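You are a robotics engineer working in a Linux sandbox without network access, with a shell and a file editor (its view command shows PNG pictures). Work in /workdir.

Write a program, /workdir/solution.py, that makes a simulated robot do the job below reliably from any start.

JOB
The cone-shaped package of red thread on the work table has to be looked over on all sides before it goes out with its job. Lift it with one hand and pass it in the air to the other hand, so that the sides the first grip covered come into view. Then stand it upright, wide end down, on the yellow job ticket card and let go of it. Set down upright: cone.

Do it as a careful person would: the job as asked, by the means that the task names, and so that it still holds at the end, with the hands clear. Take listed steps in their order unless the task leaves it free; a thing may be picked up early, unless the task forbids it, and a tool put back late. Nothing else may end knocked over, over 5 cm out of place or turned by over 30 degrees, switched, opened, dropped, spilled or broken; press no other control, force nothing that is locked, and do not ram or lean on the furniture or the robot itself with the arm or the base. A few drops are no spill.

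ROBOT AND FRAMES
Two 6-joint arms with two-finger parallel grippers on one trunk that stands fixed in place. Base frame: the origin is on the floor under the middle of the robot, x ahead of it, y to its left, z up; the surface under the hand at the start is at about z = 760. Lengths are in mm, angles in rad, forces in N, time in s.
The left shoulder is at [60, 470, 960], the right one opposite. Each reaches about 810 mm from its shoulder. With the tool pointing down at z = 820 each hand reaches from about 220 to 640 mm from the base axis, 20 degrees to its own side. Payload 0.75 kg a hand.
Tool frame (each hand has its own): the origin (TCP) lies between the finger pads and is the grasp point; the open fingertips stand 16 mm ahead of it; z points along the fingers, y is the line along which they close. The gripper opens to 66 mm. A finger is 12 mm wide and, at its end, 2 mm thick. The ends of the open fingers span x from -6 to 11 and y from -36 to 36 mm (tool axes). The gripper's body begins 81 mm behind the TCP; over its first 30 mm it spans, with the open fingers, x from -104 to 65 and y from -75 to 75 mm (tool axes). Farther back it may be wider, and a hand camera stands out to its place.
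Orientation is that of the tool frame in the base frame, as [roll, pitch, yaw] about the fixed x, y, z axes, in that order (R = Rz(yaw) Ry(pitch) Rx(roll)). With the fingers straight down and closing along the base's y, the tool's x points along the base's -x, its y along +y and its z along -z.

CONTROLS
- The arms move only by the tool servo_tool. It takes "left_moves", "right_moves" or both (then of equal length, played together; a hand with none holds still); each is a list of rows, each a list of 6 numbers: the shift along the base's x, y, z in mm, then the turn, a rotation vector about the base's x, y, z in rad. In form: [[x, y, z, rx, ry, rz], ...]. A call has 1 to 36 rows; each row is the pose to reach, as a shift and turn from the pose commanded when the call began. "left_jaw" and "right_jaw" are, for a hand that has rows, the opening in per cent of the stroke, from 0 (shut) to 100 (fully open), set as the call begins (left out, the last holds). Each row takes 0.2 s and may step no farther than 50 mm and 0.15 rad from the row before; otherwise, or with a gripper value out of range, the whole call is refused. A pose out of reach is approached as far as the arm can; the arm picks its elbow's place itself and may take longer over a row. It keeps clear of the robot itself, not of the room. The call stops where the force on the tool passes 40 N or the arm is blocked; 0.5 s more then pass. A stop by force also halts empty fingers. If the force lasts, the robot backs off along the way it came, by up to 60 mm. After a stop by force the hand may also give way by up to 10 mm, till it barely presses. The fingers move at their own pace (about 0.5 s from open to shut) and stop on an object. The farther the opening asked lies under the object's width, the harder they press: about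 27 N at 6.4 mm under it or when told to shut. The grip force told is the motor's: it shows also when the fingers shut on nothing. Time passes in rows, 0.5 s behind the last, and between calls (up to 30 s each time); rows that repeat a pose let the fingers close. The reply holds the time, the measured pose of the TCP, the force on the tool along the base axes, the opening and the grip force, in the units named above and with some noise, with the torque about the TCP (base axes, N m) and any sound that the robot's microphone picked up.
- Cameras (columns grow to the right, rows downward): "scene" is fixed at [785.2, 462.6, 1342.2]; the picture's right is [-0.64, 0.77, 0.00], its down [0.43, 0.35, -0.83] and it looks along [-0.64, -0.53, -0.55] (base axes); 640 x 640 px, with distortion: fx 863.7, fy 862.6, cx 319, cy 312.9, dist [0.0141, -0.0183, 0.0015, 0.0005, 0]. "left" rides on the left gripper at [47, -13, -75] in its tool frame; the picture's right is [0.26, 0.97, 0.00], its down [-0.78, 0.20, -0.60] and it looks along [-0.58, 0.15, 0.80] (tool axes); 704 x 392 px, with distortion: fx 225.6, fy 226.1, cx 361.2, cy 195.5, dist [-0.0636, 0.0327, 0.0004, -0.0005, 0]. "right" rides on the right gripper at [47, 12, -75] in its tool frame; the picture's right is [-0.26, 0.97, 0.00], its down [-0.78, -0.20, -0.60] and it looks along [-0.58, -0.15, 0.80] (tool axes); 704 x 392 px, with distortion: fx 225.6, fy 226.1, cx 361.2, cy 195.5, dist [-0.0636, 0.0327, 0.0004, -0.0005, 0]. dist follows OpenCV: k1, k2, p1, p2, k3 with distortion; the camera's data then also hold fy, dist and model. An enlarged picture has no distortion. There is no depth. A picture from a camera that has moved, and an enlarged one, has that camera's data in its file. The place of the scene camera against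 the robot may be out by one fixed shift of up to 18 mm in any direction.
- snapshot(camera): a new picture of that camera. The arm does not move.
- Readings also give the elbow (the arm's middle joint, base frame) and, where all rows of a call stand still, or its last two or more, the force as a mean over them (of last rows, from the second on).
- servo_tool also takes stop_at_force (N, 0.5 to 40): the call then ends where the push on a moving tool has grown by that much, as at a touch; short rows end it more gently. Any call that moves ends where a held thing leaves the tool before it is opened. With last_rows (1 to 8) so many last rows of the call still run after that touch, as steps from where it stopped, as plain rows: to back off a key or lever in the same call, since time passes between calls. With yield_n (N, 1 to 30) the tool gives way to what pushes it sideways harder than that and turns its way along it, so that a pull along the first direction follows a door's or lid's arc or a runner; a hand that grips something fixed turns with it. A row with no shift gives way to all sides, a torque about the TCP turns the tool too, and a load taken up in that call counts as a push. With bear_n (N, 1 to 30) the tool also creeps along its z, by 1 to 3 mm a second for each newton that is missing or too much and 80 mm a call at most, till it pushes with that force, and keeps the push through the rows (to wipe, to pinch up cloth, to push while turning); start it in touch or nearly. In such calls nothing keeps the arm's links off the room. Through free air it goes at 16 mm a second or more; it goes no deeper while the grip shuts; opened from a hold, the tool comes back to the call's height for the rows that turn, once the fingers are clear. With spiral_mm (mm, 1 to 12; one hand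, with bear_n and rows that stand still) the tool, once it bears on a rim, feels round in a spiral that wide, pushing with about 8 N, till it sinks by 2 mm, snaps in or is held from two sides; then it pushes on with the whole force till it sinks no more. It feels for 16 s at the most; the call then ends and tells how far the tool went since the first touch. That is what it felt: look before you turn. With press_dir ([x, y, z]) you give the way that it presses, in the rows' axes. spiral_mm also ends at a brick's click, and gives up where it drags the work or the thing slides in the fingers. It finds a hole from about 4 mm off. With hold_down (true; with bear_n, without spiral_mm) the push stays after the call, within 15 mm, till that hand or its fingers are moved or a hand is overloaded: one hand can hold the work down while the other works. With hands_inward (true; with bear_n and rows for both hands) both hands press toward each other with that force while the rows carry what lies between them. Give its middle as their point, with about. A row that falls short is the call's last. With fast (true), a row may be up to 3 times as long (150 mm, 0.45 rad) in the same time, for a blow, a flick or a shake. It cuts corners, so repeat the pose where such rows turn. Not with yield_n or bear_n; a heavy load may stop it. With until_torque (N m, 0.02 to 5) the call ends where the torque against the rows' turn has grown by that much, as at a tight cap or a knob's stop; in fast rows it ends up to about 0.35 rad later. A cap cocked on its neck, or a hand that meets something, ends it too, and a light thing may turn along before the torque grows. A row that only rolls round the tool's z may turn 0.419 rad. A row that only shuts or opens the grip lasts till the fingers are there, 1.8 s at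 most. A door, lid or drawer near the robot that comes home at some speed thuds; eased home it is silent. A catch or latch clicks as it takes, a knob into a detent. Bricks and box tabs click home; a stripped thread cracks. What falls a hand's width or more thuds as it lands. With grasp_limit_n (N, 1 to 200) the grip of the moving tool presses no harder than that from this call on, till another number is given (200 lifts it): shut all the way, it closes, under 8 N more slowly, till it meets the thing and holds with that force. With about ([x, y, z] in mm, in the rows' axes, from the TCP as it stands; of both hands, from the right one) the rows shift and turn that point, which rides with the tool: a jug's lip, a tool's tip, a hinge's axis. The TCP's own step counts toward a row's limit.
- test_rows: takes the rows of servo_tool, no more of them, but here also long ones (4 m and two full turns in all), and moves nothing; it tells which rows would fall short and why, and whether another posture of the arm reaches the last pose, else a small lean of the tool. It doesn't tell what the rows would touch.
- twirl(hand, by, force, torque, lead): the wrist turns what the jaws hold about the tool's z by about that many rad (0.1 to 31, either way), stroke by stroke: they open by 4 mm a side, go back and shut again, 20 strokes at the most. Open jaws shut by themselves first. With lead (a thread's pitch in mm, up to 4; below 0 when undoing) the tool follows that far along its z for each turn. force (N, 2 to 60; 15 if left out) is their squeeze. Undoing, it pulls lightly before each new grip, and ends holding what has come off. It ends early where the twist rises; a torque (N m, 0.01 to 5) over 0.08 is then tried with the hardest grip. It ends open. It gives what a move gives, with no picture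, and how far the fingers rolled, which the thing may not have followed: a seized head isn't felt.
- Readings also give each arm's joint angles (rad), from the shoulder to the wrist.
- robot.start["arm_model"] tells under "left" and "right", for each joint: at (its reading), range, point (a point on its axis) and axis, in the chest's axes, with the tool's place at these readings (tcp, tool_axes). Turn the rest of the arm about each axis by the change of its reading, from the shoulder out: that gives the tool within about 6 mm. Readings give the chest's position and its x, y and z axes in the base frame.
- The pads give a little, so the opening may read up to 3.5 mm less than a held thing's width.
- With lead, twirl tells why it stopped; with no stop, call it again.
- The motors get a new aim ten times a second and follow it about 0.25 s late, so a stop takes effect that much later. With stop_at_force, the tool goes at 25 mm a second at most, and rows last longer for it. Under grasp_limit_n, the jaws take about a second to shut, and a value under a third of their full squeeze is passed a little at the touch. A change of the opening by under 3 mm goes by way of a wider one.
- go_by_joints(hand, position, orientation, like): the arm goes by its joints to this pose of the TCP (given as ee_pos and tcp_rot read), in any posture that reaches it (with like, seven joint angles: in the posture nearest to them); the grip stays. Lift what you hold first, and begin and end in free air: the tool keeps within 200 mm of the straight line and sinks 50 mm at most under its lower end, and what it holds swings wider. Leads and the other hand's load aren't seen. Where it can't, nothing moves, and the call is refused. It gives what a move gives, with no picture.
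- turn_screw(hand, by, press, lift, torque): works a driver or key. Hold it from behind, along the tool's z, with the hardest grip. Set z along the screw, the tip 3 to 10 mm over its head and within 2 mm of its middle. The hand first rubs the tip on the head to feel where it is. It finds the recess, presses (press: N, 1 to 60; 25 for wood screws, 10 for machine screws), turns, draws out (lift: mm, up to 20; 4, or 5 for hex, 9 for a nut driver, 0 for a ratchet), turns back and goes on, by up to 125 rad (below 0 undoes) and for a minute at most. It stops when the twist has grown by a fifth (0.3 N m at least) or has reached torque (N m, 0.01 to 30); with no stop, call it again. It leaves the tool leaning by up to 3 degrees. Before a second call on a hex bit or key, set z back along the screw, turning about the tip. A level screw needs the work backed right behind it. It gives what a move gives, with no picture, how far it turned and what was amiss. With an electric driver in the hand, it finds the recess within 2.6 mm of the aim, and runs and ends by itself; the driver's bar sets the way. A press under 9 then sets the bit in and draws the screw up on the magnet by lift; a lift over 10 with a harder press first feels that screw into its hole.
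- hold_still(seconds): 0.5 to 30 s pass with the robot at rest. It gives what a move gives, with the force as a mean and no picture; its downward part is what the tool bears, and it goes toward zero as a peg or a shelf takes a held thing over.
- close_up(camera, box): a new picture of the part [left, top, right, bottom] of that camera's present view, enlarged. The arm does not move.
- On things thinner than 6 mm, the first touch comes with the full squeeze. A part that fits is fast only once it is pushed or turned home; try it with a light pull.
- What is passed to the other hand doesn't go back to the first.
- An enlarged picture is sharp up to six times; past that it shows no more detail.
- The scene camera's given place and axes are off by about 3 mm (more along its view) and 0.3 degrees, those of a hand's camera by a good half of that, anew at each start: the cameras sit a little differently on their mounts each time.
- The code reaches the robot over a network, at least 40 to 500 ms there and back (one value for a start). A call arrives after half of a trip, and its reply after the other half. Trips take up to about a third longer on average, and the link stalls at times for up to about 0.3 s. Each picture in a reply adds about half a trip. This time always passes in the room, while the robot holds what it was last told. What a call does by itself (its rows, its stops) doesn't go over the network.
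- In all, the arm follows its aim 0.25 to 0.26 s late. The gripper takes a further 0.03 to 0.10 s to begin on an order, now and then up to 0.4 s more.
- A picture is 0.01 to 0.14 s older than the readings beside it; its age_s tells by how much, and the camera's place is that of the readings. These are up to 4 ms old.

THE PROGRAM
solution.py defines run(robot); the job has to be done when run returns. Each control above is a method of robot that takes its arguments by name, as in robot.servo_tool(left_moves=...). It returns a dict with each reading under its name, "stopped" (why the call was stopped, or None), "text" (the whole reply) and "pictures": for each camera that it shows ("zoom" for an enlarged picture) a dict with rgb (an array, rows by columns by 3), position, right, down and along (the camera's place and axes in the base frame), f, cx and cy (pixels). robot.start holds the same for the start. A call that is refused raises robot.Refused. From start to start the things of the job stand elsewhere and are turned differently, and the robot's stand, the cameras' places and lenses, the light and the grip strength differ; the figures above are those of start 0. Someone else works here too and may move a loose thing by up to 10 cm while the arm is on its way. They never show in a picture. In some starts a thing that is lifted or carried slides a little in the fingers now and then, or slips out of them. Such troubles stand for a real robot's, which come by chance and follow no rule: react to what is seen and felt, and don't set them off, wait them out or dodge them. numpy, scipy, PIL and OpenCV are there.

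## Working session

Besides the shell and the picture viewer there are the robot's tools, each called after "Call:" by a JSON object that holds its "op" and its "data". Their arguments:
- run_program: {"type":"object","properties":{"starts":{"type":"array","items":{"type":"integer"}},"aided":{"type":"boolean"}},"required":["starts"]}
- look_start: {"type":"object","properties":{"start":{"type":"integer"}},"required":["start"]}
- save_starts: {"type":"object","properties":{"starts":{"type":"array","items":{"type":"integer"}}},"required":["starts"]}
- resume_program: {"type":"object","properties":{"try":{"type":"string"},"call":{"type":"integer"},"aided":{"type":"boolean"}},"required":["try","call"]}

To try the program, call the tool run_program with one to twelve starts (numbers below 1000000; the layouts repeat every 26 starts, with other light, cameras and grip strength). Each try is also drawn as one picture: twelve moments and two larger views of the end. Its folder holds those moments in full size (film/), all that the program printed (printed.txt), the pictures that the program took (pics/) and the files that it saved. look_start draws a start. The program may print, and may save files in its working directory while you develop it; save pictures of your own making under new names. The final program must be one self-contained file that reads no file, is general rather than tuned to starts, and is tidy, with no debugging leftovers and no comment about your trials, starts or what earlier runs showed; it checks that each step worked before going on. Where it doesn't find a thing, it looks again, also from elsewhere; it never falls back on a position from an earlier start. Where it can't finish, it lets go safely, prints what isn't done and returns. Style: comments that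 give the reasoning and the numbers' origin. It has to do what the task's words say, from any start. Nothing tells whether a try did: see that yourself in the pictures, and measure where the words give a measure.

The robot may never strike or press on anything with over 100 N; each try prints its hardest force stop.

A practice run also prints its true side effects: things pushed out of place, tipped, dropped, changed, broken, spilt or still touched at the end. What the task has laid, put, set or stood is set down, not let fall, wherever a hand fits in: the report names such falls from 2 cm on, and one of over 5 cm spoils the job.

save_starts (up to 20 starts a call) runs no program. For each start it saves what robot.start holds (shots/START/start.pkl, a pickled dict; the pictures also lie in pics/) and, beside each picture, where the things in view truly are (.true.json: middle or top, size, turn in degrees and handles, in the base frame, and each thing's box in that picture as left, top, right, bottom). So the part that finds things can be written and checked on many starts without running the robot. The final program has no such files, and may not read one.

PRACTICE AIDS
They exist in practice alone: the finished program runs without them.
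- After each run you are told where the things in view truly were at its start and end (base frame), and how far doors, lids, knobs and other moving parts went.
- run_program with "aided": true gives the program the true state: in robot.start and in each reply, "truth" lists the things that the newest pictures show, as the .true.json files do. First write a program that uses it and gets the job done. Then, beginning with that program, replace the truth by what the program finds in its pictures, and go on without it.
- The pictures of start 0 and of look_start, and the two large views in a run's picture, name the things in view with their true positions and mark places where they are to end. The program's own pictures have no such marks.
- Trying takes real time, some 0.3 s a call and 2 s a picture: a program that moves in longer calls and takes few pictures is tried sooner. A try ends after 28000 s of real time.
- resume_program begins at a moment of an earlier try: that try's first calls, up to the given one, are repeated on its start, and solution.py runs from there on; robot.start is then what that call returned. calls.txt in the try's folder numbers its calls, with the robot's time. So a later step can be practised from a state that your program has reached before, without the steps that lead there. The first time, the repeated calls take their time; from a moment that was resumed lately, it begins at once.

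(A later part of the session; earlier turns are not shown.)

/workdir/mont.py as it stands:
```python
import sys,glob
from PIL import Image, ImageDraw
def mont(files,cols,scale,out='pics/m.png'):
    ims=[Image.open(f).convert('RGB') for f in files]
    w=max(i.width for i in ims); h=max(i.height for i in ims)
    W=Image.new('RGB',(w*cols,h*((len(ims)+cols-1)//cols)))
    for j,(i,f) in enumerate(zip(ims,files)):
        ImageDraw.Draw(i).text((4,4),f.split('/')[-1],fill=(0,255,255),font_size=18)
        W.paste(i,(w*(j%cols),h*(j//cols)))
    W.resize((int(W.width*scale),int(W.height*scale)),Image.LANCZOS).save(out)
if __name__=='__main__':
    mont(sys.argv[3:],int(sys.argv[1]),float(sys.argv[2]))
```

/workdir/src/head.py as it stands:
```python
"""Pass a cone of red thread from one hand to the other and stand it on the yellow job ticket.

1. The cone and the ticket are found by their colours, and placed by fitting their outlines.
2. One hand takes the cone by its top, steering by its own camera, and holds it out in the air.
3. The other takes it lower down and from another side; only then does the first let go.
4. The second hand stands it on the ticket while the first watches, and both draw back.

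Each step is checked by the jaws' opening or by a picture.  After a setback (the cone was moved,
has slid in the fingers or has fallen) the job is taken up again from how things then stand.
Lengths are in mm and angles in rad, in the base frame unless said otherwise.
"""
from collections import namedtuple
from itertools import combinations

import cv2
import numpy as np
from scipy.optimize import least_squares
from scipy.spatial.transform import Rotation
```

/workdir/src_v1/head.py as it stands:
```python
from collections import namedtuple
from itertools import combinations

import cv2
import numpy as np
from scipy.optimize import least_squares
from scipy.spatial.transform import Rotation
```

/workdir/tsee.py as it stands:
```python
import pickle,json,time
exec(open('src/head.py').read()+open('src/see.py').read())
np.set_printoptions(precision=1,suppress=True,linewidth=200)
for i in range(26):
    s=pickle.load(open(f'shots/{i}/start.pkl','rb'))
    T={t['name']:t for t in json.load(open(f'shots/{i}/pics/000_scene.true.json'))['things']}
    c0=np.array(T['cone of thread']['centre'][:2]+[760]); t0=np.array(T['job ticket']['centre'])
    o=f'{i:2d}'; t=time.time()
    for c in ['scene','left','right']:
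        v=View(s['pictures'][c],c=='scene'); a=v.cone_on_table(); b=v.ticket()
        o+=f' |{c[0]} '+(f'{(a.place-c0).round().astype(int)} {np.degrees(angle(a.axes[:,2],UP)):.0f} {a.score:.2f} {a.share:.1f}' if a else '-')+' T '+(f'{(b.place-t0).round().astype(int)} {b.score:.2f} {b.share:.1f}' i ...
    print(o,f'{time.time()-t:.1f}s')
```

```bash
cd /workdir; sed 's/range(26)/range(1000,1060)/' tsee.py > tsee2.py; python3 tsee2.py | cut -c1-190
```

```text
1000 |s [-9 15  2] 0 0.95 1.0 T [-10   8   5] 0.98 1.0 |l [10  8 -4] 2 0.94 0.7 T - |r - T [11  8 -1] 0.96 1.0 0.4s
1001 |s [-1 13 -4] 0 0.94 1.0 T [ 2 10 -1] 0.99 1.0 |l [-3  2 -6] 2 0.91 0.9 T [7 0 2] 0.97 0.9 |r - T [-18  11  -1] 0.97 1.0 0.6s
1002 |s [ 4  4 -1] 0 0.95 1.0 T [6 1 2] 0.98 1.0 |l [-28 -17   0] 5 0.93 0.9 T [-38 -18   9] 0.95 1.0 |r - T [-9 -8 -5] 0.98 1.0 0.2s
1003 |s [ 2 -9  0] 0 0.95 1.0 T [ 5 -6  5] 0.97 1.0 |l [-29  -5 -17] 6 0.88 0.9 T [-21   0  -5] 0.95 0.9 |r [ 7 -2 -1] 2 0.95 0.9 T [11 -2  3] 0.98 0.8 0.4s
1004 |s [12  7  4] 0 0.96 1.0 T [12  7  4] 0.95 0.9 |l - T [-1 -2  0] 0.97 0.9 |r - T - 0.3s
1005 |s [-1 13 -2] 0 0.92 1.0 T [1 6 5] 0.99 1.0 |l [  1 -22 -15] 3 0.89 0.9 T [-35 -16   1] 0.97 0.9 |r - T [-2 -8  1] 0.97 1.0 0.4s
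1006 |s [-4 -4 -7] 0 0.92 1.0 T [  1 -10   5] 0.98 1.0 |l [ 10  17 -13] 4 0.90 0.9 T [ -5  15 -14] 0.95 1.0 |r [ 4 19 10] 3 0.95 0.8 T [-4 14  0] 0.97 1.0 0.2s
1007 |s [ 1 -4 -6] 0 0.94 1.0 T [ 4  0 -3] 0.96 1.0 |l [ -5  -8 -11] 3 0.91 1.0 T - |r [ 2  2 -9] 1 0.94 0.9 T [ 0 -2 -4] 0.95 1.0 0.1s
1008 |s [ 4  8 -8] 0 0.96 1.0 T [ 9  3 -3] 0.98 1.0 |l [ -4   1 -12] 2 0.91 0.8 T - |r - T [10 13  9] 0.96 1.0 0.1s
1009 |s [-5 -5 -2] 0 0.95 1.0 T [-3 -3 -1] 0.97 1.0 |l [  1 -21   3] 4 0.92 1.0 T [ -8 -23  20] 0.94 0.5 |r - T [15  6  5] 0.97 0.9 0.1s
1010 |s [ 1 -6 -4] 0 0.93 1.0 T [ 5 -9  3] 0.98 1.0 |l [15 18 -1] 4 0.89 0.9 T - |r [ -4 -11 -16] 3 0.94 0.8 T [ -7 -15 -10] 0.96 1.0 0.5s
1011 |s [ 1 -6  2] 0 0.95 1.0 T [ 9 -7  9] 0.96 1.0 |l - T - |r [-11   3  -4] 4 0.94 0.7 T [-18   0  -8] 0.96 1.0 0.2s
1012 |s [-12   3   1] 0 0.94 1.0 T [-9  0  6] 0.97 1.0 |l [5 8 2] 3 0.92 1.0 T - |r [-16  13   4] 3 0.95 0.7 T [-14  10  -6] 0.96 1.0 0.5s
1013 |s [ 2 -5  1] 0 0.94 1.0 T [ 1 -6  0] 0.97 1.0 |l [ 9 -6 -1] 2 0.89 0.9 T [ 21 -13   3] 0.96 0.5 |r [ 3 -7 -1] 5 0.94 0.9 T [-14  -6  -2] 0.97 1.0 0.5s
1014 |s [ 9 -1 -1] 0 0.96 1.0 T [12 -2  4] 0.99 1.0 |l [  4  15 -11] 2 0.91 1.0 T [  7  14 -16] 0.92 0.5 |r - T [-4  7  8] 0.97 0.8 0.1s
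1015 |s [-19 -12 -14] 0 0.89 1.0 T [-6  4  0] 0.94 1.0 |l - T - |r - T [0 5 0] 0.96 0.8 0.6s
1016 |s [-17  -2   0] 0 0.95 1.0 T [-14  -4   4] 0.99 1.0 |l [ -4 -13  -3] 5 0.91 0.9 T [  8 -14  19] 0.96 0.6 |r - T [  5 -18   5] 0.97 1.0 0.1s
1017 |s [ 0 17 -1] 0 0.95 1.0 T [ 3 15  3] 0.98 1.0 |l - T - |r [ 1  1 -9] 2 0.94 0.8 T [ 1 -1  1] 0.97 1.0 0.2s
1018 |s [-7  2 -4] 0 0.96 1.0 T [-5  5  0] 0.98 1.0 |l [-12  26 -17] 6 0.86 0.9 T [-24  24 -21] 0.95 0.5 |r [10 -2 -4] 1 0.95 0.8 T [-5 -8 -2] 0.97 1.0 0.5s
1019 |s [-1 -8 -1] 0 0.96 1.0 T [-1 -6  0] 0.98 1.0 |l [-2 -5  0] 1 0.90 0.9 T [-11 -10   4] 0.98 0.7 |r [12 -4 -7] 4 0.94 1.0 T [16 -2  6] 0.98 1.0 0.4s
1020 |s [ 8  7 -8] 0 0.95 1.0 T [ 9  4 -3] 0.99 1.0 |l [ -9 -29   1] 3 0.93 0.7 T [-15 -27  16] 0.98 0.7 |r - T [-6  4 -3] 0.98 1.0 0.1s
1021 |s [-13  17   1] 0 0.94 1.0 T [-6  8 11] 0.97 1.0 |l - T - |r - T [ -6 -43  -5] 0.96 1.0 0.1s
1022 |s [ -1  -6 -11] 0 0.93 1.0 T [  2 -12  -5] 0.98 1.0 |l [12 -1 -1] 2 0.89 0.9 T [ 8 -1  1] 0.98 0.5 |r [-14  -4  -2] 2 0.95 0.6 T [-12  -5  -1] 0.98 1.0 0.5s
1023 |s [ 0 -4 -4] 0 0.94 1.0 T [ 2 -6 -1] 0.98 1.0 |l [ -7 -13   3] 3 0.91 1.0 T [-5 -9 10] 0.98 0.5 |r [ 14 -14 -14] 4 0.95 0.9 T [ 11 -17  -1] 0.98 1.0 0.2s
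1024 |s [-2  8 -1] 0 0.96 1.0 T [2 8 3] 0.97 1.0 |l [ -3 -10  -4] 2 0.94 0.9 T - |r - T [ 0  6 12] 0.97 1.0 0.1s
1025 |s [ 5  7 -7] 0 0.92 1.0 T [ 4 -6  1] 0.98 1.0 |l [  4 -16  -2] 2 0.88 0.9 T [ -7 -19  10] 0.98 1.0 |r [  1 -24 -29] 4 0.90 1.0 T [  3 -27  -1] 0.97 1.0 0.8s
1026 |s [-6 14 -7] 0 0.93 1.0 T [-4 10  0] 0.99 1.0 |l [14 12 -4] 2 0.91 0.9 T [ 20  13 -10] 0.95 0.6 |r - T [16  7  1] 0.98 1.0 0.1s
1027 |s [3 7 2] 0 0.95 1.0 T [5 6 6] 0.99 1.0 |l [ 2  2 -9] 1 0.93 1.0 T [13  1 -2] 0.96 1.0 |r - T [-18   8  -1] 0.97 1.0 0.4s
1028 |s [ 8 -2 -1] 0 0.95 1.0 T [12 -4  5] 0.99 1.0 |l [-31 -12 -20] 6 0.86 0.9 T [-50  -9   0] 0.95 0.5 |r [-8 -2  0] 2 0.95 0.6 T [-13  -3  -2] 0.98 1.0 0.4s
1029 |s [-9 -7 -4] 0 0.95 1.0 T [-7 -7 -2] 0.99 1.0 |l [-16 -16  -2] 6 0.90 1.0 T [ -4 -13   8] 0.95 1.0 |r - T [15 -6 -4] 0.98 1.0 0.8s
1030 |s [-4 10  5] 0 0.96 0.9 T [-1  9  9] 0.95 1.0 |l - T [-4 -4  1] 0.97 0.8 |r [ -5 -19  -6] 3 0.94 0.8 T [ -5 -19  -6] 0.98 1.0 0.2s
1031 |s [-16   6 -10] 0 0.89 0.9 T [-9  1  5] 0.95 1.0 |l - T - |r - T [-3 -8  2] 0.98 1.0 0.4s
1032 |s [-8 14 -2] 0 0.94 1.0 T [-8  8  2] 0.99 1.0 |l [ 20  14 -12] 4 0.86 0.9 T - |r - T - 0.5s
1033 |s [-10 -13  -2] 0 0.94 1.0 T [-4 -8  4] 0.96 1.0 |l [-10 -13 -15] 3 0.87 0.9 T - |r - T [  3  -1 -14] 0.97 1.0 0.7s
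1034 |s [ 6 -6 -1] 0 0.96 1.0 T [ 8 -3  2] 0.98 1.0 |l [ -7   1 -12] 2 0.89 0.9 T - |r [-11  -1  -7] 3 0.95 0.7 T - 0.4s
1035 |s [ 0 -9  1] 0 0.93 1.0 T [ 2 -8  3] 0.97 1.0 |l [ -1 -27  -2] 3 0.91 1.0 T [-12 -30  18] 0.96 0.8 |r [ 8 11  1] 4 0.93 1.0 T [20  9 11] 0.96 1.0 0.1s
1036 |s [-8 -5 -2] 0 0.95 1.0 T [-5 -2  2] 0.99 1.0 |l [ 34  21 -16] 3 0.86 0.9 T - |r [ -7  -7 -15] 3 0.93 1.0 T [ -9 -11 -13] 0.96 0.8 0.5s
1037 |s [-11  -8  -6] 0 0.94 1.0 T [-9 -9 -2] 0.99 1.0 |l [16  1 -1] 3 0.88 0.9 T - |r [-16   2  -3] 4 0.94 0.8 T [-21  -1  -7] 0.97 0.9 0.5s
1038 |s [8 6 8] 0 0.91 0.8 T [ 8  8 11] 0.96 1.0 |l [ 6 12 -2] 3 0.91 1.0 T - |r [-20  18   4] 3 0.96 0.6 T [-17  15  -6] 0.96 1.0 0.4s
1039 |s [  4 -15  -4] 0 0.96 1.0 T [ -2 -11   3] 0.99 1.0 |l [10 -1 -2] 1 0.91 0.9 T [21 -5  4] 0.96 0.6 |r - T [-17 -17  -9] 0.96 1.0 0.1s
1040 |s [-8 -2 -4] 0 0.95 1.0 T [-13   0   0] 0.98 1.0 |l [ 6 12 -7] 2 0.93 1.0 T [  8  11 -13] 0.93 0.6 |r - T [-1  6  5] 0.96 0.8 0.1s
1041 |s [-10 -16  -6] 0 0.88 0.9 T [ -4 -11   7] 0.95 1.0 |l - T - |r - T [ 0 10  2] 0.97 1.0 0.4s
1042 |s [11  7  1] 0 0.95 1.0 T [11  5  2] 0.99 1.0 |l [ -9 -10   1] 5 0.92 1.0 T [  7 -13  17] 0.95 0.5 |r - T [  7 -16  -1] 0.97 1.0 0.2s
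1043 |s [ 5  7 -4] 0 0.94 1.0 T [7 3 0] 0.98 1.0 |l [-10 -16  -9] 3 0.88 0.9 T - |r [-4 -5 -5] 1 0.95 1.0 T [-1 -5  1] 0.96 0.8 0.5s
1044 |s [-19  -1  -7] 0 0.94 1.0 T [-10  -6   1] 0.96 1.0 |l [-18  16   3] 5 0.90 0.9 T [-23  14  -7] 0.97 1.0 |r [11 -3  1] 1 0.94 1.0 T [-3 -7  1] 0.96 1.0 0.6s
1045 |s [-5  2 -7] 0 0.95 1.0 T [-3  5 -4] 0.98 1.0 |l [-3 -4  0] 1 0.90 0.9 T [-11  -8   2] 0.97 0.7 |r [  7  -3 -11] 4 0.94 0.9 T [11 -1  6] 0.95 0.9 0.1s
1046 |s [-10   9  -1] 0 0.95 1.0 T [-7  7  3] 0.98 1.0 |l [ -5 -24   4] 4 0.93 0.7 T [-10 -22  15] 0.98 0.8 |r - T [-7  2 -5] 0.97 1.0 0.3s
1047 |s [-10  20 -15] 0 0.90 1.0 T [-3 13 -1] 0.97 1.0 |l - T - |r - T [ -5 -42  -7] 0.96 1.0 0.7s
1048 |s [9 6 6] 0 0.96 0.9 T [12  6  9] 0.98 1.0 |l [18 -7 -4] 2 0.86 0.9 T [12 -7  1] 0.97 0.5 |r [-14  -3  -5] 3 0.96 0.8 T [-12  -5  -2] 0.98 1.0 0.5s
1049 |s [-2 13  1] 0 0.95 1.0 T [3 6 8] 0.97 1.0 |l [ -7 -19  -9] 3 0.91 0.9 T - |r - T [ 14 -22   7] 0.97 1.0 0.4s
1050 |s [  3 -11   0] 0 0.95 1.0 T [  4 -10   1] 0.99 1.0 |l [ -4  -9 -10] 2 0.89 0.9 T [-8 -9  0] 0.96 0.5 |r - T [6 5 7] 0.97 0.6 0.7s
1051 |s [-2 22 -5] 0 0.93 1.0 T [ 2 14  1] 0.99 1.0 |l [  4 -16  -3] 3 0.86 0.9 T [  0 -40 -10] 0.96 0.8 |r - T [ -8 -16  -7] 0.98 1.0 0.5s
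1052 |s [ 10 -11   1] 0 0.94 1.0 T [ 7 -6  9] 0.96 1.0 |l [13 16  0] 2 0.90 1.0 T [20 11 -6] 0.97 1.0 |r - T [13  5 -4] 0.98 1.0 0.7s
1053 |s [ 5 13 -2] 0 0.94 1.0 T [6 8 4] 0.98 1.0 |l [-8  5 -6] 2 0.89 0.9 T [ 4  0 -1] 0.96 0.7 |r - T [-21  11  -6] 0.98 1.0 0.5s
1054 |s [  2 -11   2] 0 0.96 1.0 T [ 3 -8  6] 0.98 1.0 |l [-22  -9  -1] 5 0.92 0.8 T [-30 -11   8] 0.94 0.9 |r - T [-10  -7  -8] 0.97 1.0 0.4s
1055 |s [ 8 -3 -1] 0 0.94 1.0 T [10 -5  1] 0.98 1.0 |l [-17 -11  -3] 6 0.93 0.9 T [-4 -6  6] 0.95 1.0 |r [ 8 -2 -4] 2 0.96 0.8 T [ 8 -4  4] 0.97 1.0 0.2s
1056 |s [ 5  3 -1] 0 0.94 1.0 T [6 3 2] 0.99 1.0 |l - T [-1 -3  3] 0.97 0.9 |r [ -7 -12 -10] 2 0.94 0.7 T [ -8 -12  -5] 0.97 0.6 0.4s
1057 |s [  4   5 -12] 0 0.91 1.0 T [ 7 -6 -1] 0.98 1.0 |l - T - |r - T [ -1 -10   0] 0.98 1.0 0.1s
1058 |s [ 1 -4 -2] 0 0.95 1.0 T [ 1 -2  0] 0.99 1.0 |l [  7  18 -10] 4 0.90 0.9 T [ -6  13 -17] 0.97 0.9 |r [ 8 17 14] 3 0.94 0.9 T [ 0 13  3] 0.98 0.8 0.1s
1059 |s [  1 -11   1] 0 0.94 1.0 T [ 4 -9  6] 0.96 1.0 |l [-9 -9 -9] 3 0.91 1.0 T - |r [ 0  6 -4] 1 0.96 0.6 T [-2  1 -2] 0.95 1.0 0.2s
```

Call:
{"op": "run_program", "data": {"starts": [32,33,34,35,36,37,38,39,40,41,42,43]}}

```text
start 32: the program ran to its end; ended at 62 s after 53 calls; force stops 0; side effects: none; picture: runs/024_start32/film.png
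truly, at the start (base frame, mm): cone of thread middle [415.0, 68.0, 818.0], turned 34.0 degrees; job ticket middle [446.0, -45.0, 760.0], turned 179.0 degrees; collar pattern middle [601.0, 190.0, 760.0], turned 91.0 degrees; patch pocket pattern middle [645.0, -35.0, 760.0], turned 94.0 degrees; placket pattern middle [675.0, 160.0, 760.0], turned 87.0 degrees
truly, at the end (base frame, mm): cone of thread middle [448.0, -41.0, 819.0], turned 34.0 degrees; job ticket middle [448.0, -42.0, 760.0], turned 179.0 degrees; collar pattern middle [601.0, 190.0, 760.0], turned 91.0 degrees; pattern weight middle [610.0, 365.0, 780.0], turned 170.0 degrees; placket pattern middle [675.0, 160.0, 760.0], turned 87.0 degrees; pattern weight middle [605.0, 450.0, 780.0], turned -150.0 degrees
truly, parts that move: tare key slides from 0 (shut) to 2 (open) mm: -0 at the start, -0 to -0 on the way, -0 at the end; scale power key slides from 0 (shut) to 2 (open) mm: -0 at the start, -0 to -0 on the way, -0 at the end
Done: the cone has changed hands in the air and stands on the ticket.

start 33: the program ran to its end; ended at 162 s after 123 calls; force stops 0; side effects: none; picture: runs/024_start33/film.png
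truly, at the start (base frame, mm): cone of thread middle [586.0, 176.0, 818.0], turned 70.0 degrees; job ticket middle [508.0, -184.0, 760.0], turned 122.0 degrees; pencil middle [670.0, 607.0, 845.0], turned 90.0 degrees; pen pot middle [670.0, 585.0, 809.0], turned 90.0 degrees
truly, at the end (base frame, mm): cone of thread middle [508.0, -181.0, 819.0], turned 27.0 degrees; job ticket middle [509.0, -184.0, 760.0], turned 122.0 degrees; collar pattern middle [651.0, 190.0, 760.0], turned 91.0 degrees
truly, parts that move: tare key slides from 0 (shut) to 2 (open) mm: -0 at the start, -0 to -0 on the way, -0 at the end; scale power key slides from 0 (shut) to 2 (open) mm: -0 at the start, -0 to -0 on the way, -0 at the end
Setback: the cone has slipped out of the left hand.
Setback: the cone has slipped out of the left hand.
Setback: the cone has slipped out of the left hand.
Setback: the left hand was stopped: stopped in row 1 (left hand): the held thing left the tool; the commanded pose is now the measured one.
Done: the cone has changed hands in the air and stands on the ticket.

start 34: the program ran to its end; ended at 71 s after 53 calls; force stops 0; side effects: none; picture: runs/024_start34/film.png
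truly, at the start (base frame, mm): cone of thread middle [454.0, 140.0, 818.0], turned 102.0 degrees; job ticket middle [423.0, -96.0, 760.0], turned 19.0 degrees; collar pattern middle [601.0, 290.0, 760.0], turned 91.0 degrees; placket pattern middle [675.0, 260.0, 760.0], turned 87.0 degrees; patch pocket pattern middle [645.0, 65.0, 760.0], turned 94.0 degrees; pattern weight middle [610.0, 465.0, 780.0], turned 170.0 degrees
truly, at the end (base frame, mm): cone of thread middle [423.0, -93.0, 819.0], turned 91.0 degrees; job ticket middle [424.0, -95.0, 760.0], turned 19.0 degrees; collar pattern middle [601.0, 290.0, 760.0], turned 91.0 degrees; patch pocket pattern middle [645.0, 65.0, 760.0], turned 94.0 degrees; placket pattern middle [675.0, 260.0, 760.0], turned 87.0 degrees
truly, parts that move: tare key slides from 0 (shut) to 2 (open) mm: -0 at the start, -0 to -0 on the way, -0 at the end; scale power key slides from 0 (shut) to 2 (open) mm: -0 at the start, -0 to -0 on the way, -0 at the end
Done: the cone has changed hands in the air and stands on the ticket.

start 35: the program ran to its end; ended at 77 s after 56 calls; force stops 0; side effects: none; picture: runs/024_start35/film.png
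truly, at the start (base frame, mm): cone of thread middle [403.0, 112.0, 818.0], turned -120.0 degrees; job ticket middle [518.0, -32.0, 761.0], turned -168.0 degrees; collar pattern middle [601.0, 240.0, 760.0], turned 91.0 degrees; placket pattern middle [675.0, 210.0, 760.0], turned 87.0 degrees; pattern weight middle [610.0, 415.0, 780.0], turned 170.0 degrees; patch pocket pattern middle [645.0, 15.0, 760.0], turned 94.0 degrees
truly, at the end (base frame, mm): cone of thread middle [517.0, -28.0, 819.0], turned -126.0 degrees; job ticket middle [520.0, -31.0, 760.0], turned -168.0 degrees; collar pattern middle [601.0, 240.0, 760.0], turned 91.0 degrees; pattern weight middle [610.0, 415.0, 780.0], turned 170.0 degrees; placket pattern middle [675.0, 210.0, 760.0], turned 87.0 degrees
truly, parts that move: tare key slides from 0 (shut) to 2 (open) mm: -0 at the start, -0 to -0 on the way, -0 at the end; scale power key slides from 0 (shut) to 2 (open) mm: -0 at the start, -0 to -0 on the way, -0 at the end
Done: the cone has changed hands in the air and stands on the ticket.

start 36: the program ran to its end; ended at 64 s after 52 calls; force stops 0; side effects: none; picture: runs/024_start36/film.png
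truly, at the start (base frame, mm): cone of thread middle [464.0, 107.0, 818.0], turned -1.0 degrees; job ticket middle [548.0, -15.0, 760.0], turned -97.0 degrees; collar pattern middle [651.0, 240.0, 760.0], turned 91.0 degrees; placket pattern middle [725.0, 210.0, 760.0], turned 87.0 degrees; patch pocket pattern middle [695.0, 15.0, 760.0], turned 94.0 degrees; pattern weight middle [660.0, 415.0, 780.0], turned 170.0 degrees
truly, at the end (base frame, mm): cone of thread middle [550.0, -12.0, 819.0], turned -16.0 degrees; job ticket middle [549.0, -14.0, 760.0], turned -97.0 degrees; collar pattern middle [651.0, 240.0, 760.0], turned 91.0 degrees
truly, parts that move: tare key slides from 0 (shut) to 2 (open) mm: -0 at the start, -0 to -0 on the way, -0 at the end; scale power key slides from 0 (shut) to 2 (open) mm: -0 at the start, -0 to -0 on the way, -0 at the end
Done: the cone has changed hands in the air and stands on the ticket.

start 37: the program ran to its end; ended at 328 s after 182 calls; force stops 0; side effects: none; picture: runs/024_start37/film.png
truly, at the start (base frame, mm): cone of thread middle [398.0, 73.0, 818.0], turned 107.0 degrees; job ticket middle [492.0, -287.0, 760.0], turned -93.0 degrees; collar pattern middle [601.0, 140.0, 760.0], turned 91.0 degrees
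truly, at the end (base frame, mm): cone of thread middle [493.0, -286.0, 819.0], turned 86.0 degrees; job ticket middle [493.0, -288.0, 760.0], turned -93.0 degrees; collar pattern middle [601.0, 140.0, 760.0], turned 91.0 degrees; pattern weight middle [610.0, 315.0, 780.0], turned 170.0 degrees; pattern weight middle [605.0, 400.0, 780.0], turned -150.0 degrees; patch pocket pattern middle [645.0, -85.0, 760.0], turned 94.0 degrees
truly, parts that move: tare key slides from 0 (shut) to 2 (open) mm: -0 at the start, -0 to -0 on the way, -0 at the end; scale power key slides from 0 (shut) to 2 (open) mm: -0 at the start, -0 to -0 on the way, -0 at the end
Setback: no camera sees both the cone and the ticket.
Setback: the cone has slipped out of the right hand.
Setback: no camera sees both the cone and the ticket.
Setback: the cone isn't where it was.
Setback: the cone has slipped out of the right hand.
Done: the cone has changed hands in the air and stands on the ticket.

start 38: the program ran to its end; ended at 88 s after 67 calls; force stops 0; side effects: none; picture: runs/024_start38/film.png
truly, at the start (base frame, mm): cone of thread middle [484.0, 163.0, 818.0], turned 92.0 degrees; job ticket middle [375.0, -130.0, 760.0], turned 100.0 degrees; collar pattern middle [601.0, 140.0, 760.0], turned 91.0 degrees; patch pocket pattern middle [645.0, -85.0, 760.0], turned 94.0 degrees; pattern weight middle [610.0, 315.0, 780.0], turned 170.0 degrees
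truly, at the end (base frame, mm): cone of thread middle [377.0, -124.0, 819.0], turned 76.0 degrees; job ticket middle [377.0, -127.0, 760.0], turned 101.0 degrees; collar pattern middle [601.0, 140.0, 760.0], turned 91.0 degrees; pattern weight middle [610.0, 315.0, 780.0], turned 170.0 degrees; pattern weight middle [605.0, 400.0, 780.0], turned -150.0 degrees; patch pocket pattern middle [645.0, -85.0, 760.0], turned 94.0 degrees
truly, parts that move: tare key slides from 0 (shut) to 2 (open) mm: -0 at the start, -0 to -0 on the way, -0 at the end; scale power key slides from 0 (shut) to 2 (open) mm: -0 at the start, -0 to -0 on the way, -0 at the end
Setback: the cone isn't where it was.
Done: the cone has changed hands in the air and stands on the ticket.

start 39: the program ran to its end; ended at 85 s after 76 calls; force stops 0; side effects: none; picture: runs/024_start39/film.png
truly, at the start (base frame, mm): cone of thread middle [495.0, 160.0, 818.0], turned 112.0 degrees; job ticket middle [460.0, -116.0, 760.0], turned -117.0 degrees; collar pattern middle [601.0, 240.0, 760.0], turned 91.0 degrees; patch pocket pattern middle [645.0, 15.0, 760.0], turned 94.0 degrees
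truly, at the end (base frame, mm): cone of thread middle [458.0, -110.0, 819.0], turned 95.0 degrees; job ticket middle [461.0, -115.0, 760.0], turned -117.0 degrees; collar pattern middle [601.0, 240.0, 760.0], turned 91.0 degrees; pattern weight middle [610.0, 415.0, 780.0], turned 170.0 degrees; placket pattern middle [675.0, 210.0, 760.0], turned 87.0 degrees
truly, parts that move: tare key slides from 0 (shut) to 2 (open) mm: -0 at the start, -0 to -0 on the way, -0 at the end; scale power key slides from 0 (shut) to 2 (open) mm: -0 at the start, -0 to -0 on the way, -0 at the end
Setback: the cone has slipped out of the left hand.
Done: the cone has changed hands in the air and stands on the ticket.

start 40: the program ran to its end; ended at 68 s after 53 calls; force stops 0; side effects: none; picture: runs/024_start40/film.png
truly, at the start (base frame, mm): cone of thread middle [447.0, 102.0, 818.0], turned -113.0 degrees; job ticket middle [475.0, -92.0, 760.0], turned -85.0 degrees; patch pocket pattern middle [695.0, 65.0, 760.0], turned 94.0 degrees; collar pattern middle [651.0, 290.0, 760.0], turned 91.0 degrees
truly, at the end (base frame, mm): cone of thread middle [476.0, -89.0, 819.0], turned -126.0 degrees; job ticket middle [476.0, -91.0, 760.0], turned -85.0 degrees; collar pattern middle [651.0, 290.0, 760.0], turned 91.0 degrees
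truly, parts that move: tare key slides from 0 (shut) to 2 (open) mm: -0 at the start, -0 to -0 on the way, -0 at the end
Done: the cone has changed hands in the air and stands on the ticket.

start 41: the program ran to its end; ended at 96 s after 58 calls; force stops 0; side effects: none; picture: runs/024_start41/film.png
truly, at the start (base frame, mm): cone of thread middle [446.0, 189.0, 818.0], turned -146.0 degrees; job ticket middle [503.0, -18.0, 760.0], turned 119.0 degrees; collar pattern middle [601.0, 240.0, 760.0], turned 91.0 degrees; pattern weight middle [610.0, 415.0, 780.0], turned 170.0 degrees; patch pocket pattern middle [645.0, 15.0, 760.0], turned 94.0 degrees; placket pattern middle [675.0, 210.0, 760.0], turned 87.0 degrees; pattern weight middle [605.0, 500.0, 780.0], turned -150.0 degrees; pattern weight middle [695.0, 400.0, 780.0], turned 90.0 degrees
truly, at the end (base frame, mm): cone of thread middle [506.0, -17.0, 819.0], turned -161.0 degrees; job ticket middle [505.0, -17.0, 760.0], turned 119.0 degrees; collar pattern middle [601.0, 240.0, 760.0], turned 91.0 degrees
truly, parts that move: tare key slides from 0 (shut) to 2 (open) mm: -0 at the start, -0 to -0 on the way, -0 at the end; scale power key slides from 0 (shut) to 2 (open) mm: -0 at the start, -0 to -0 on the way, -0 at the end
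Done: the cone has changed hands in the air and stands on the ticket.

start 42: the program ran to its end; ended at 62 s after 54 calls; force stops 0; side effects: none; picture: runs/024_start42/film.png
truly, at the start (base frame, mm): cone of thread middle [467.0, -284.0, 818.0], turned -171.0 degrees; job ticket middle [341.0, -211.0, 760.0], turned -166.0 degrees; patch pocket pattern middle [502.0, -410.0, 760.0], turned 49.0 degrees; placket pattern middle [661.0, -294.0, 760.0], turned 42.0 degrees; steel weighing pan middle [706.0, -552.0, 864.0], turned 45.0 degrees; collar pattern middle [630.0, -220.0, 760.0], turned 46.0 degrees; bench scale middle [737.0, -521.0, 812.0], turned 45.0 degrees
truly, at the end (base frame, mm): cone of thread middle [342.0, -217.0, 819.0], turned -165.0 degrees; job ticket middle [342.0, -214.0, 760.0], turned -165.0 degrees; patch pocket pattern middle [502.0, -410.0, 760.0], turned 49.0 degrees; collar pattern middle [630.0, -220.0, 760.0], turned 46.0 degrees
truly, parts that move: tare key slides from 0 (shut) to 2 (open) mm: -0 at the start, -0 to -0 on the way, -0 at the end; scale power key slides from 0 (shut) to 2 (open) mm: -0 at the start, -0 to -0 on the way, -0 at the end
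Done: the cone has changed hands in the air and stands on the ticket.

start 43: the program ran to its end; ended at 77 s after 55 calls; force stops 0; side effects: none; picture: runs/024_start43/film.png
truly, at the start (base frame, mm): cone of thread middle [612.0, 246.0, 818.0], turned 162.0 degrees; job ticket middle [546.0, -184.0, 760.0], turned 118.0 degrees; pencil middle [720.0, 657.0, 845.0], turned 90.0 degrees
truly, at the end (base frame, mm): cone of thread middle [547.0, -181.0, 819.0], turned 116.0 degrees; job ticket middle [548.0, -183.0, 760.0], turned 118.0 degrees
truly, parts that move: tare key slides from 0 (shut) to 2 (open) mm: -0 at the start, -0 to -0 on the way, -0 at the end; scale power key slides from 0 (shut) to 2 (open) mm: -0 at the start, -0 to -0 on the way, -0 at the end
Done: the cone has changed hands in the air and stands on the ticket.
```

View /workdir/runs/024_start37/film.png

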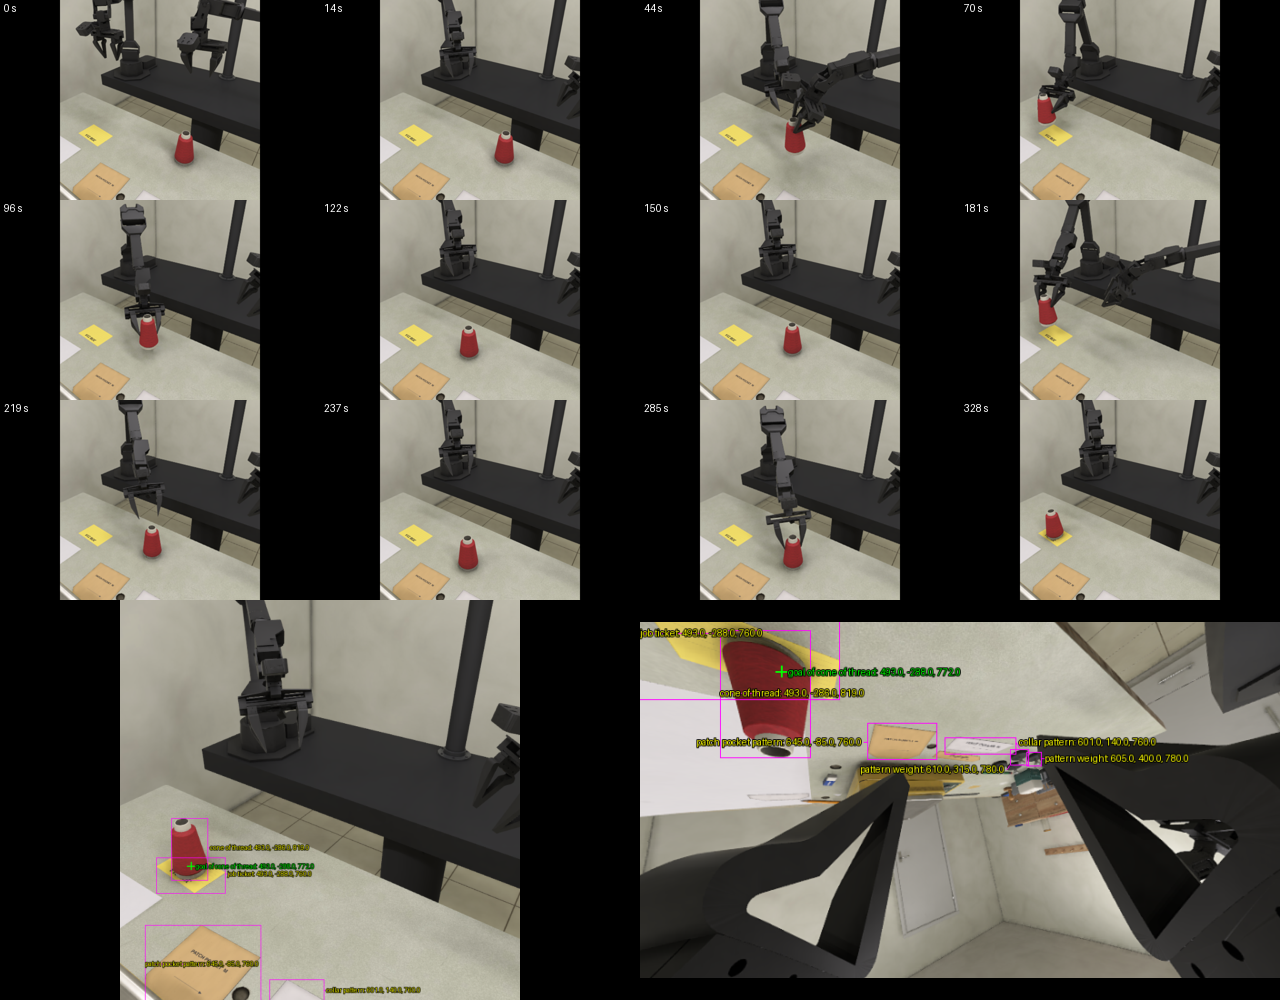

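```bash
cd /workdir; cp solution.py good_024.py; cat runs/024_start37/calls.txt | awk '{printf "%s:%s:%s ", $1,$2,substr($4,1,4)}'; echo; ls runs/024_start37/pics | grep png | tr '\n' ' '; echo; cat runs/024_start33/calls.txt | awk '{printf "%s:%s:%s ", $1,$2,substr($4,1,4)}'; echo; ls runs/024_start33/pics | grep png | tr '\n' ' '; cat tl.py
```

```text
1:1.0:go_b 2:5.9:serv 3:7.2:go_b 4:12.5:serv 5:13.1:snap 6:13.9:snap 7:16.5:serv 8:17.0:snap 9:18.9:serv 10:19.5:snap 11:22.0:serv 12:22.5:snap 13:24.8:serv 14:25.4:snap 15:27.6:serv 16:28.1:snap 17:30.4:serv 18:33.1:serv 19:33.8:snap 20:37.0:serv 21:37.5:snap 22:41.6:serv 23:42.2:snap 24:44.2:serv 25:44.7:snap 26:47.3:serv 27:47.8:snap 28:50.3:serv 29:50.9:snap 30:53.0:serv 31:53.5:snap 32:55.9:serv 33:58.0:serv 34:60.5:serv 35:63.8:serv 36:64.3:snap 37:70.0:serv 38:70.6:snap 39:74.6:serv 40:75.1:snap 41:76.0:clos 42:78.5:serv 43:79.2:snap 44:80.2:snap 45:82.9:serv 46:83.4:snap 47:88.0:serv 48:90.4:serv 49:95.7:serv 50:98.4:serv 51:99.9:serv 52:101.4:serv 53:102.8:serv 54:104.2:serv 55:105.7:serv 56:107.4:serv 57:109.3:serv 58:110.8:serv 59:112.9:serv 60:115.4:serv 61:117.6:serv 62:121.3:serv 63:121.8:snap 64:122.6:snap 65:125.1:serv 66:125.7:snap 67:127.7:serv 68:128.3:snap 69:130.8:serv 70:131.4:snap 71:133.8:serv 72:134.3:snap 73:136.4:serv 74:137.0:snap 75:139.4:serv 76:142.3:serv 77:144.4:serv 78:146.8:serv 79:149.2:serv 80:149.8:snap 81:150.7:snap 82:153.4:serv 83:154.0:snap 84:156.7:serv 85:157.2:snap 86:159.7:serv 87:160.2:snap 88:162.1:serv 89:162.6:snap 90:164.5:serv 91:165.0:snap 92:167.3:serv 93:170.0:serv 94:170.5:snap 95:175.7:serv 96:176.2:snap 97:180.2:serv 98:180.8:snap 99:181.6:clos 100:184.0:serv 101:184.5:snap 102:185.3:snap 103:188.1:serv 104:188.6:snap 105:193.2:serv 106:195.6:serv 107:201.1:serv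 108:203.7:serv 109:205.1:serv 110:206.6:serv 111:208.1:serv 112:209.6:serv 113:211.1:serv 114:212.8:serv 115:214.2:serv 116:216.2:serv 117:218.7:serv 118:220.7:serv 119:223.0:serv 120:223.6:snap 121:224.4:snap 122:226.9:serv 123:227.4:snap 124:230.3:serv 125:230.8:snap 126:233.6:serv 127:235.8:serv 128:236.3:snap 129:237.1:snap 130:240.0:serv 131:240.6:snap 132:242.6:serv 133:243.3:snap 134:245.9:serv 135:246.5:snap 136:248.8:serv 137:249.3:snap 138:251.5:serv 139:252.0:snap 140:253.7:serv 141:254.3:snap 142:256.6:serv 143:259.7:serv 144:261.7:serv 145:264.1:serv 146:265.4:go_b 147:268.3:serv 148:268.9:snap 149:270.0:snap 150:272.9:serv 151:273.5:snap 152:276.2:serv 153:276.9:snap 154:279.1:serv 155:279.6:snap 156:281.5:serv 157:282.1:snap 158:284.5:serv 159:287.2:serv 160:287.7:snap 161:293.2:serv 162:293.8:snap 163:297.7:serv 164:298.4:snap 165:299.2:clos 166:301.6:serv 167:302.0:snap 168:303.0:snap 169:305.7:serv 170:306.2:snap 171:307.1:clos 172:309.8:serv 173:311.3:serv 174:311.8:snap 175:312.8:clos 176:315.2:serv 177:317.6:serv 178:319.4:serv 179:321.8:serv 180:322.4:snap 181:323.3:clos 182:328.0:serv 
000_left.png 000_right.png 000_scene.png 007_scene.png 008_scene.png 010_left.png 013_left.png 015_left.png 018_left.png 020_left.png 024_left.png 027_left.png 029_right.png 032_right.png 034_right.png 037_right.png 039_right.png 046_right.png 049_right.png 051_left.png 052_zoom.png 055_left.png 056_scene.png 058_left.png 080_scene.png 081_scene.png 083_right.png 085_right.png 088_right.png 090_right.png 092_right.png 100_scene.png 101_scene.png 103_right.png 105_right.png 108_right.png 110_right.png 112_right.png 116_right.png 118_right.png 121_left.png 122_zoom.png 124_left.png 125_scene.png 127_left.png 146_scene.png 147_scene.png 149_right.png 151_right.png 154_scene.png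 155_scene.png 157_right.png 159_right.png 161_right.png 163_right.png 166_right.png 168_right.png 176_scene.png 177_scene.png 179_right.png 181_right.png 183_right.png 185_right.png 189_right.png 191_right.png 193_left.png 194_zoom.png 197_left.png 198_scene.png 200_left.png 201_zoom.png 204_left.png 205_zoom.png 211_left.png 212_zoom.png 
1:0.8:go_b 2:6.2:serv 3:9.9:serv 4:10.8:go_b 5:14.9:serv 6:15.2:snap 7:15.6:snap 8:18.2:serv 9:18.4:snap 10:20.5:serv 11:20.7:snap 12:22.8:serv 13:23.0:snap 14:24.7:serv 15:24.9:snap 16:26.5:serv 17:26.7:snap 18:28.6:serv 19:30.7:serv 20:30.9:snap 21:34.4:serv 22:36.2:serv 23:38.3:serv 24:39.2:go_b 25:41.8:serv 26:42.0:snap 27:42.3:snap 28:44.5:serv 29:44.7:snap 30:46.1:serv 31:46.4:snap 32:48.5:serv 33:48.7:snap 34:50.4:serv 35:50.6:snap 36:52.2:serv 37:52.4:snap 38:54.3:serv 39:56.4:serv 40:56.6:snap 41:59.4:serv 42:59.6:snap 43:60.8:serv 44:62.5:serv 45:64.6:serv 46:65.6:go_b 47:68.5:serv 48:68.7:snap 49:69.1:snap 50:71.8:serv 51:72.0:snap 52:73.5:serv 53:73.7:snap 54:75.7:serv 55:75.9:snap 56:77.7:serv 57:77.9:snap 58:79.6:serv 59:79.8:snap 60:81.6:serv 61:84.0:serv 62:85.0:serv 63:86.8:serv 64:88.9:serv 65:89.8:go_b 66:92.6:serv 67:92.8:snap 68:93.2:snap 69:95.7:serv 70:95.9:snap 71:97.3:serv 72:97.5:snap 73:99.5:serv 74:99.8:snap 75:101.4:serv 76:101.8:snap 77:103.4:serv 78:103.7:snap 79:104.9:serv 80:105.1:snap 81:107.0:serv 82:109.1:serv 83:109.3:snap 84:110.7:serv 85:111.0:snap 86:114.4:serv 87:114.7:snap 88:116.1:serv 89:116.3:snap 90:118.4:serv 91:118.6:snap 92:120.3:serv 93:120.5:snap 94:122.1:serv 95:122.3:snap 96:123.8:serv 97:124.0:snap 98:125.2:serv 99:125.5:snap 100:127.3:serv 101:128.9:serv 102:131.1:serv 103:134.0:serv 104:134.2:snap 105:137.8:serv 106:138.0:snap 107:141.5:serv 108:141.7:snap 109:142.1:clos 110:143.9:serv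 111:144.1:snap 112:144.6:clos 113:147.1:serv 114:148.2:serv 115:148.4:snap 116:148.7:clos 117:150.6:serv 118:152.7:serv 119:154.7:serv 120:158.0:serv 121:158.2:snap 122:158.6:clos 123:162.1:serv 
000_left.png 000_right.png 000_scene.png 008_scene.png 009_scene.png 011_left.png 013_left.png 016_left.png 018_left.png 021_left.png 024_left.png 032_scene.png 033_scene.png 035_left.png 037_left.png 040_left.png 042_left.png 044_left.png 048_left.png 050_left.png 058_scene.png 059_scene.png 061_left.png 063_left.png 066_left.png 068_left.png 070_left.png 081_scene.png 082_scene.png 084_left.png 086_left.png 089_left.png 091_left.png 093_left.png 096_left.png 099_left.png 102_left.png 104_right.png 106_right.png 109_right.png 111_right.png 113_right.png 115_right.png 118_right.png 124_right.png 126_right.png 129_left.png 130_zoom.png 132_left.png 133_zoom.png 136_left.png 137_zoom.png 143_left.png 144_zoom.png from ov import *
import glob
from PIL import Image
def load(f):
    d=json.load(open(f[:-4]+'.json')); d['rgb']=np.array(Image.open(f).convert('RGB')); return d
if __name__=='__main__':
    ims=[]
    for f in sys.argv[1:]:
        pic=load(f); v=View(pic,'scene' in f); t=time.time(); s=v.cone_on_table()
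        print(f, s and (s.place+58.5*s.axes[:,2], np.degrees([np.arctan2(s.axes[1,2], s.axes[0,2]), np.arcsin(s.axes[2,2])]), round(s.score,2), round(s.share,2), int(np.linalg.norm(s.place-v.eye))), round(time.time()-t,1))
        ims.append(overlay(pic,v,s,CONE_SHAPE,v.red,v.redness,300))
    sheet(ims,5)
```

```bash
cd /workdir; cat ov.py | head -40; P=runs/024_start37/pics; python3 mont.py 3 0.8 $P/051_left.png $P/052_zoom.png $P/055_left.png $P/056_scene.png $P/058_left.png $P/197_left.png
```

```text
import pickle,json,time,sys
exec(open('src/head.py').read()+open('src/see.py').read())
np.set_printoptions(precision=1,suppress=True,linewidth=200)
def overlay(pic,v,seen,shape,mask,colour,size=420):
    rgb=np.ascontiguousarray(pic['rgb'][...,::-1])
    bl=v.blobs(mask,4)
    if seen is not None:
        P=v.pixels(seen.place+shape@seen.axes.T); lo,hi=P.min(0),P.max(0)
    else:
        P=None; q=np.argwhere(bl[0])[:,::-1] if bl else np.array([[0,0],[600,400]]); lo,hi=q.min(0),q.max(0)
    c=(lo+hi)/2; k=size/(max(hi-lo)*1.3)
    M=np.array([[k,0,size/2-k*c[0]],[0,k,size/2-k*c[1]]])
    out=cv2.warpAffine(rgb,M,(size,size),flags=cv2.INTER_CUBIC)
    tr=lambda p:(p@M[:,:2].T+M[:,2])
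    if P is not None:
        cv2.polylines(out,[(cv2.convexHull(tr(P).astype(np.float32))*16).astype(np.int32)],True,(0,255,0),1,cv2.LINE_AA,4)
    for b in bl:
        o=v.outline(b,colour)
        if o is None: continue
        px=cv2.projectPoints(np.c_[o[0]/v.f,np.ones(len(o[0]))],np.zeros(3),np.zeros(3),v.lens,v.dist)[0][:,0]
        for p,d in zip(tr(px),o[1]): cv2.circle(out,tuple(p.round().astype(int)),1,(255,0,255) if d else (255,128,0),-1)
    return out
def sheet(ims,cols,out='pics/m.png'):
    while len(ims)%cols: ims.append(np.zeros_like(ims[0]))
    cv2.imwrite(out,np.vstack([np.hstack(ims[i:i+cols]) for i in range(0,len(ims),cols)]))
if __name__=='__main__':
    ims=[]
    for a in sys.argv[1:]:
        i,c,w=a.split(':'); c={'s':'scene','l':'left','r':'right'}[c]
        pic=pickle.load(open(f'shots/{i}/start.pkl','rb'))['pictures'][c]; v=View(pic,c=='scene')
        ims.append(overlay(pic,v,v.cone_on_table(),CONE_SHAPE,v.red,v.redness) if w=='c' else overlay(pic,v,v.ticket(),TICKET_SHAPE,v.yellow,v.yellowness))
    sheet(ims,3)
```

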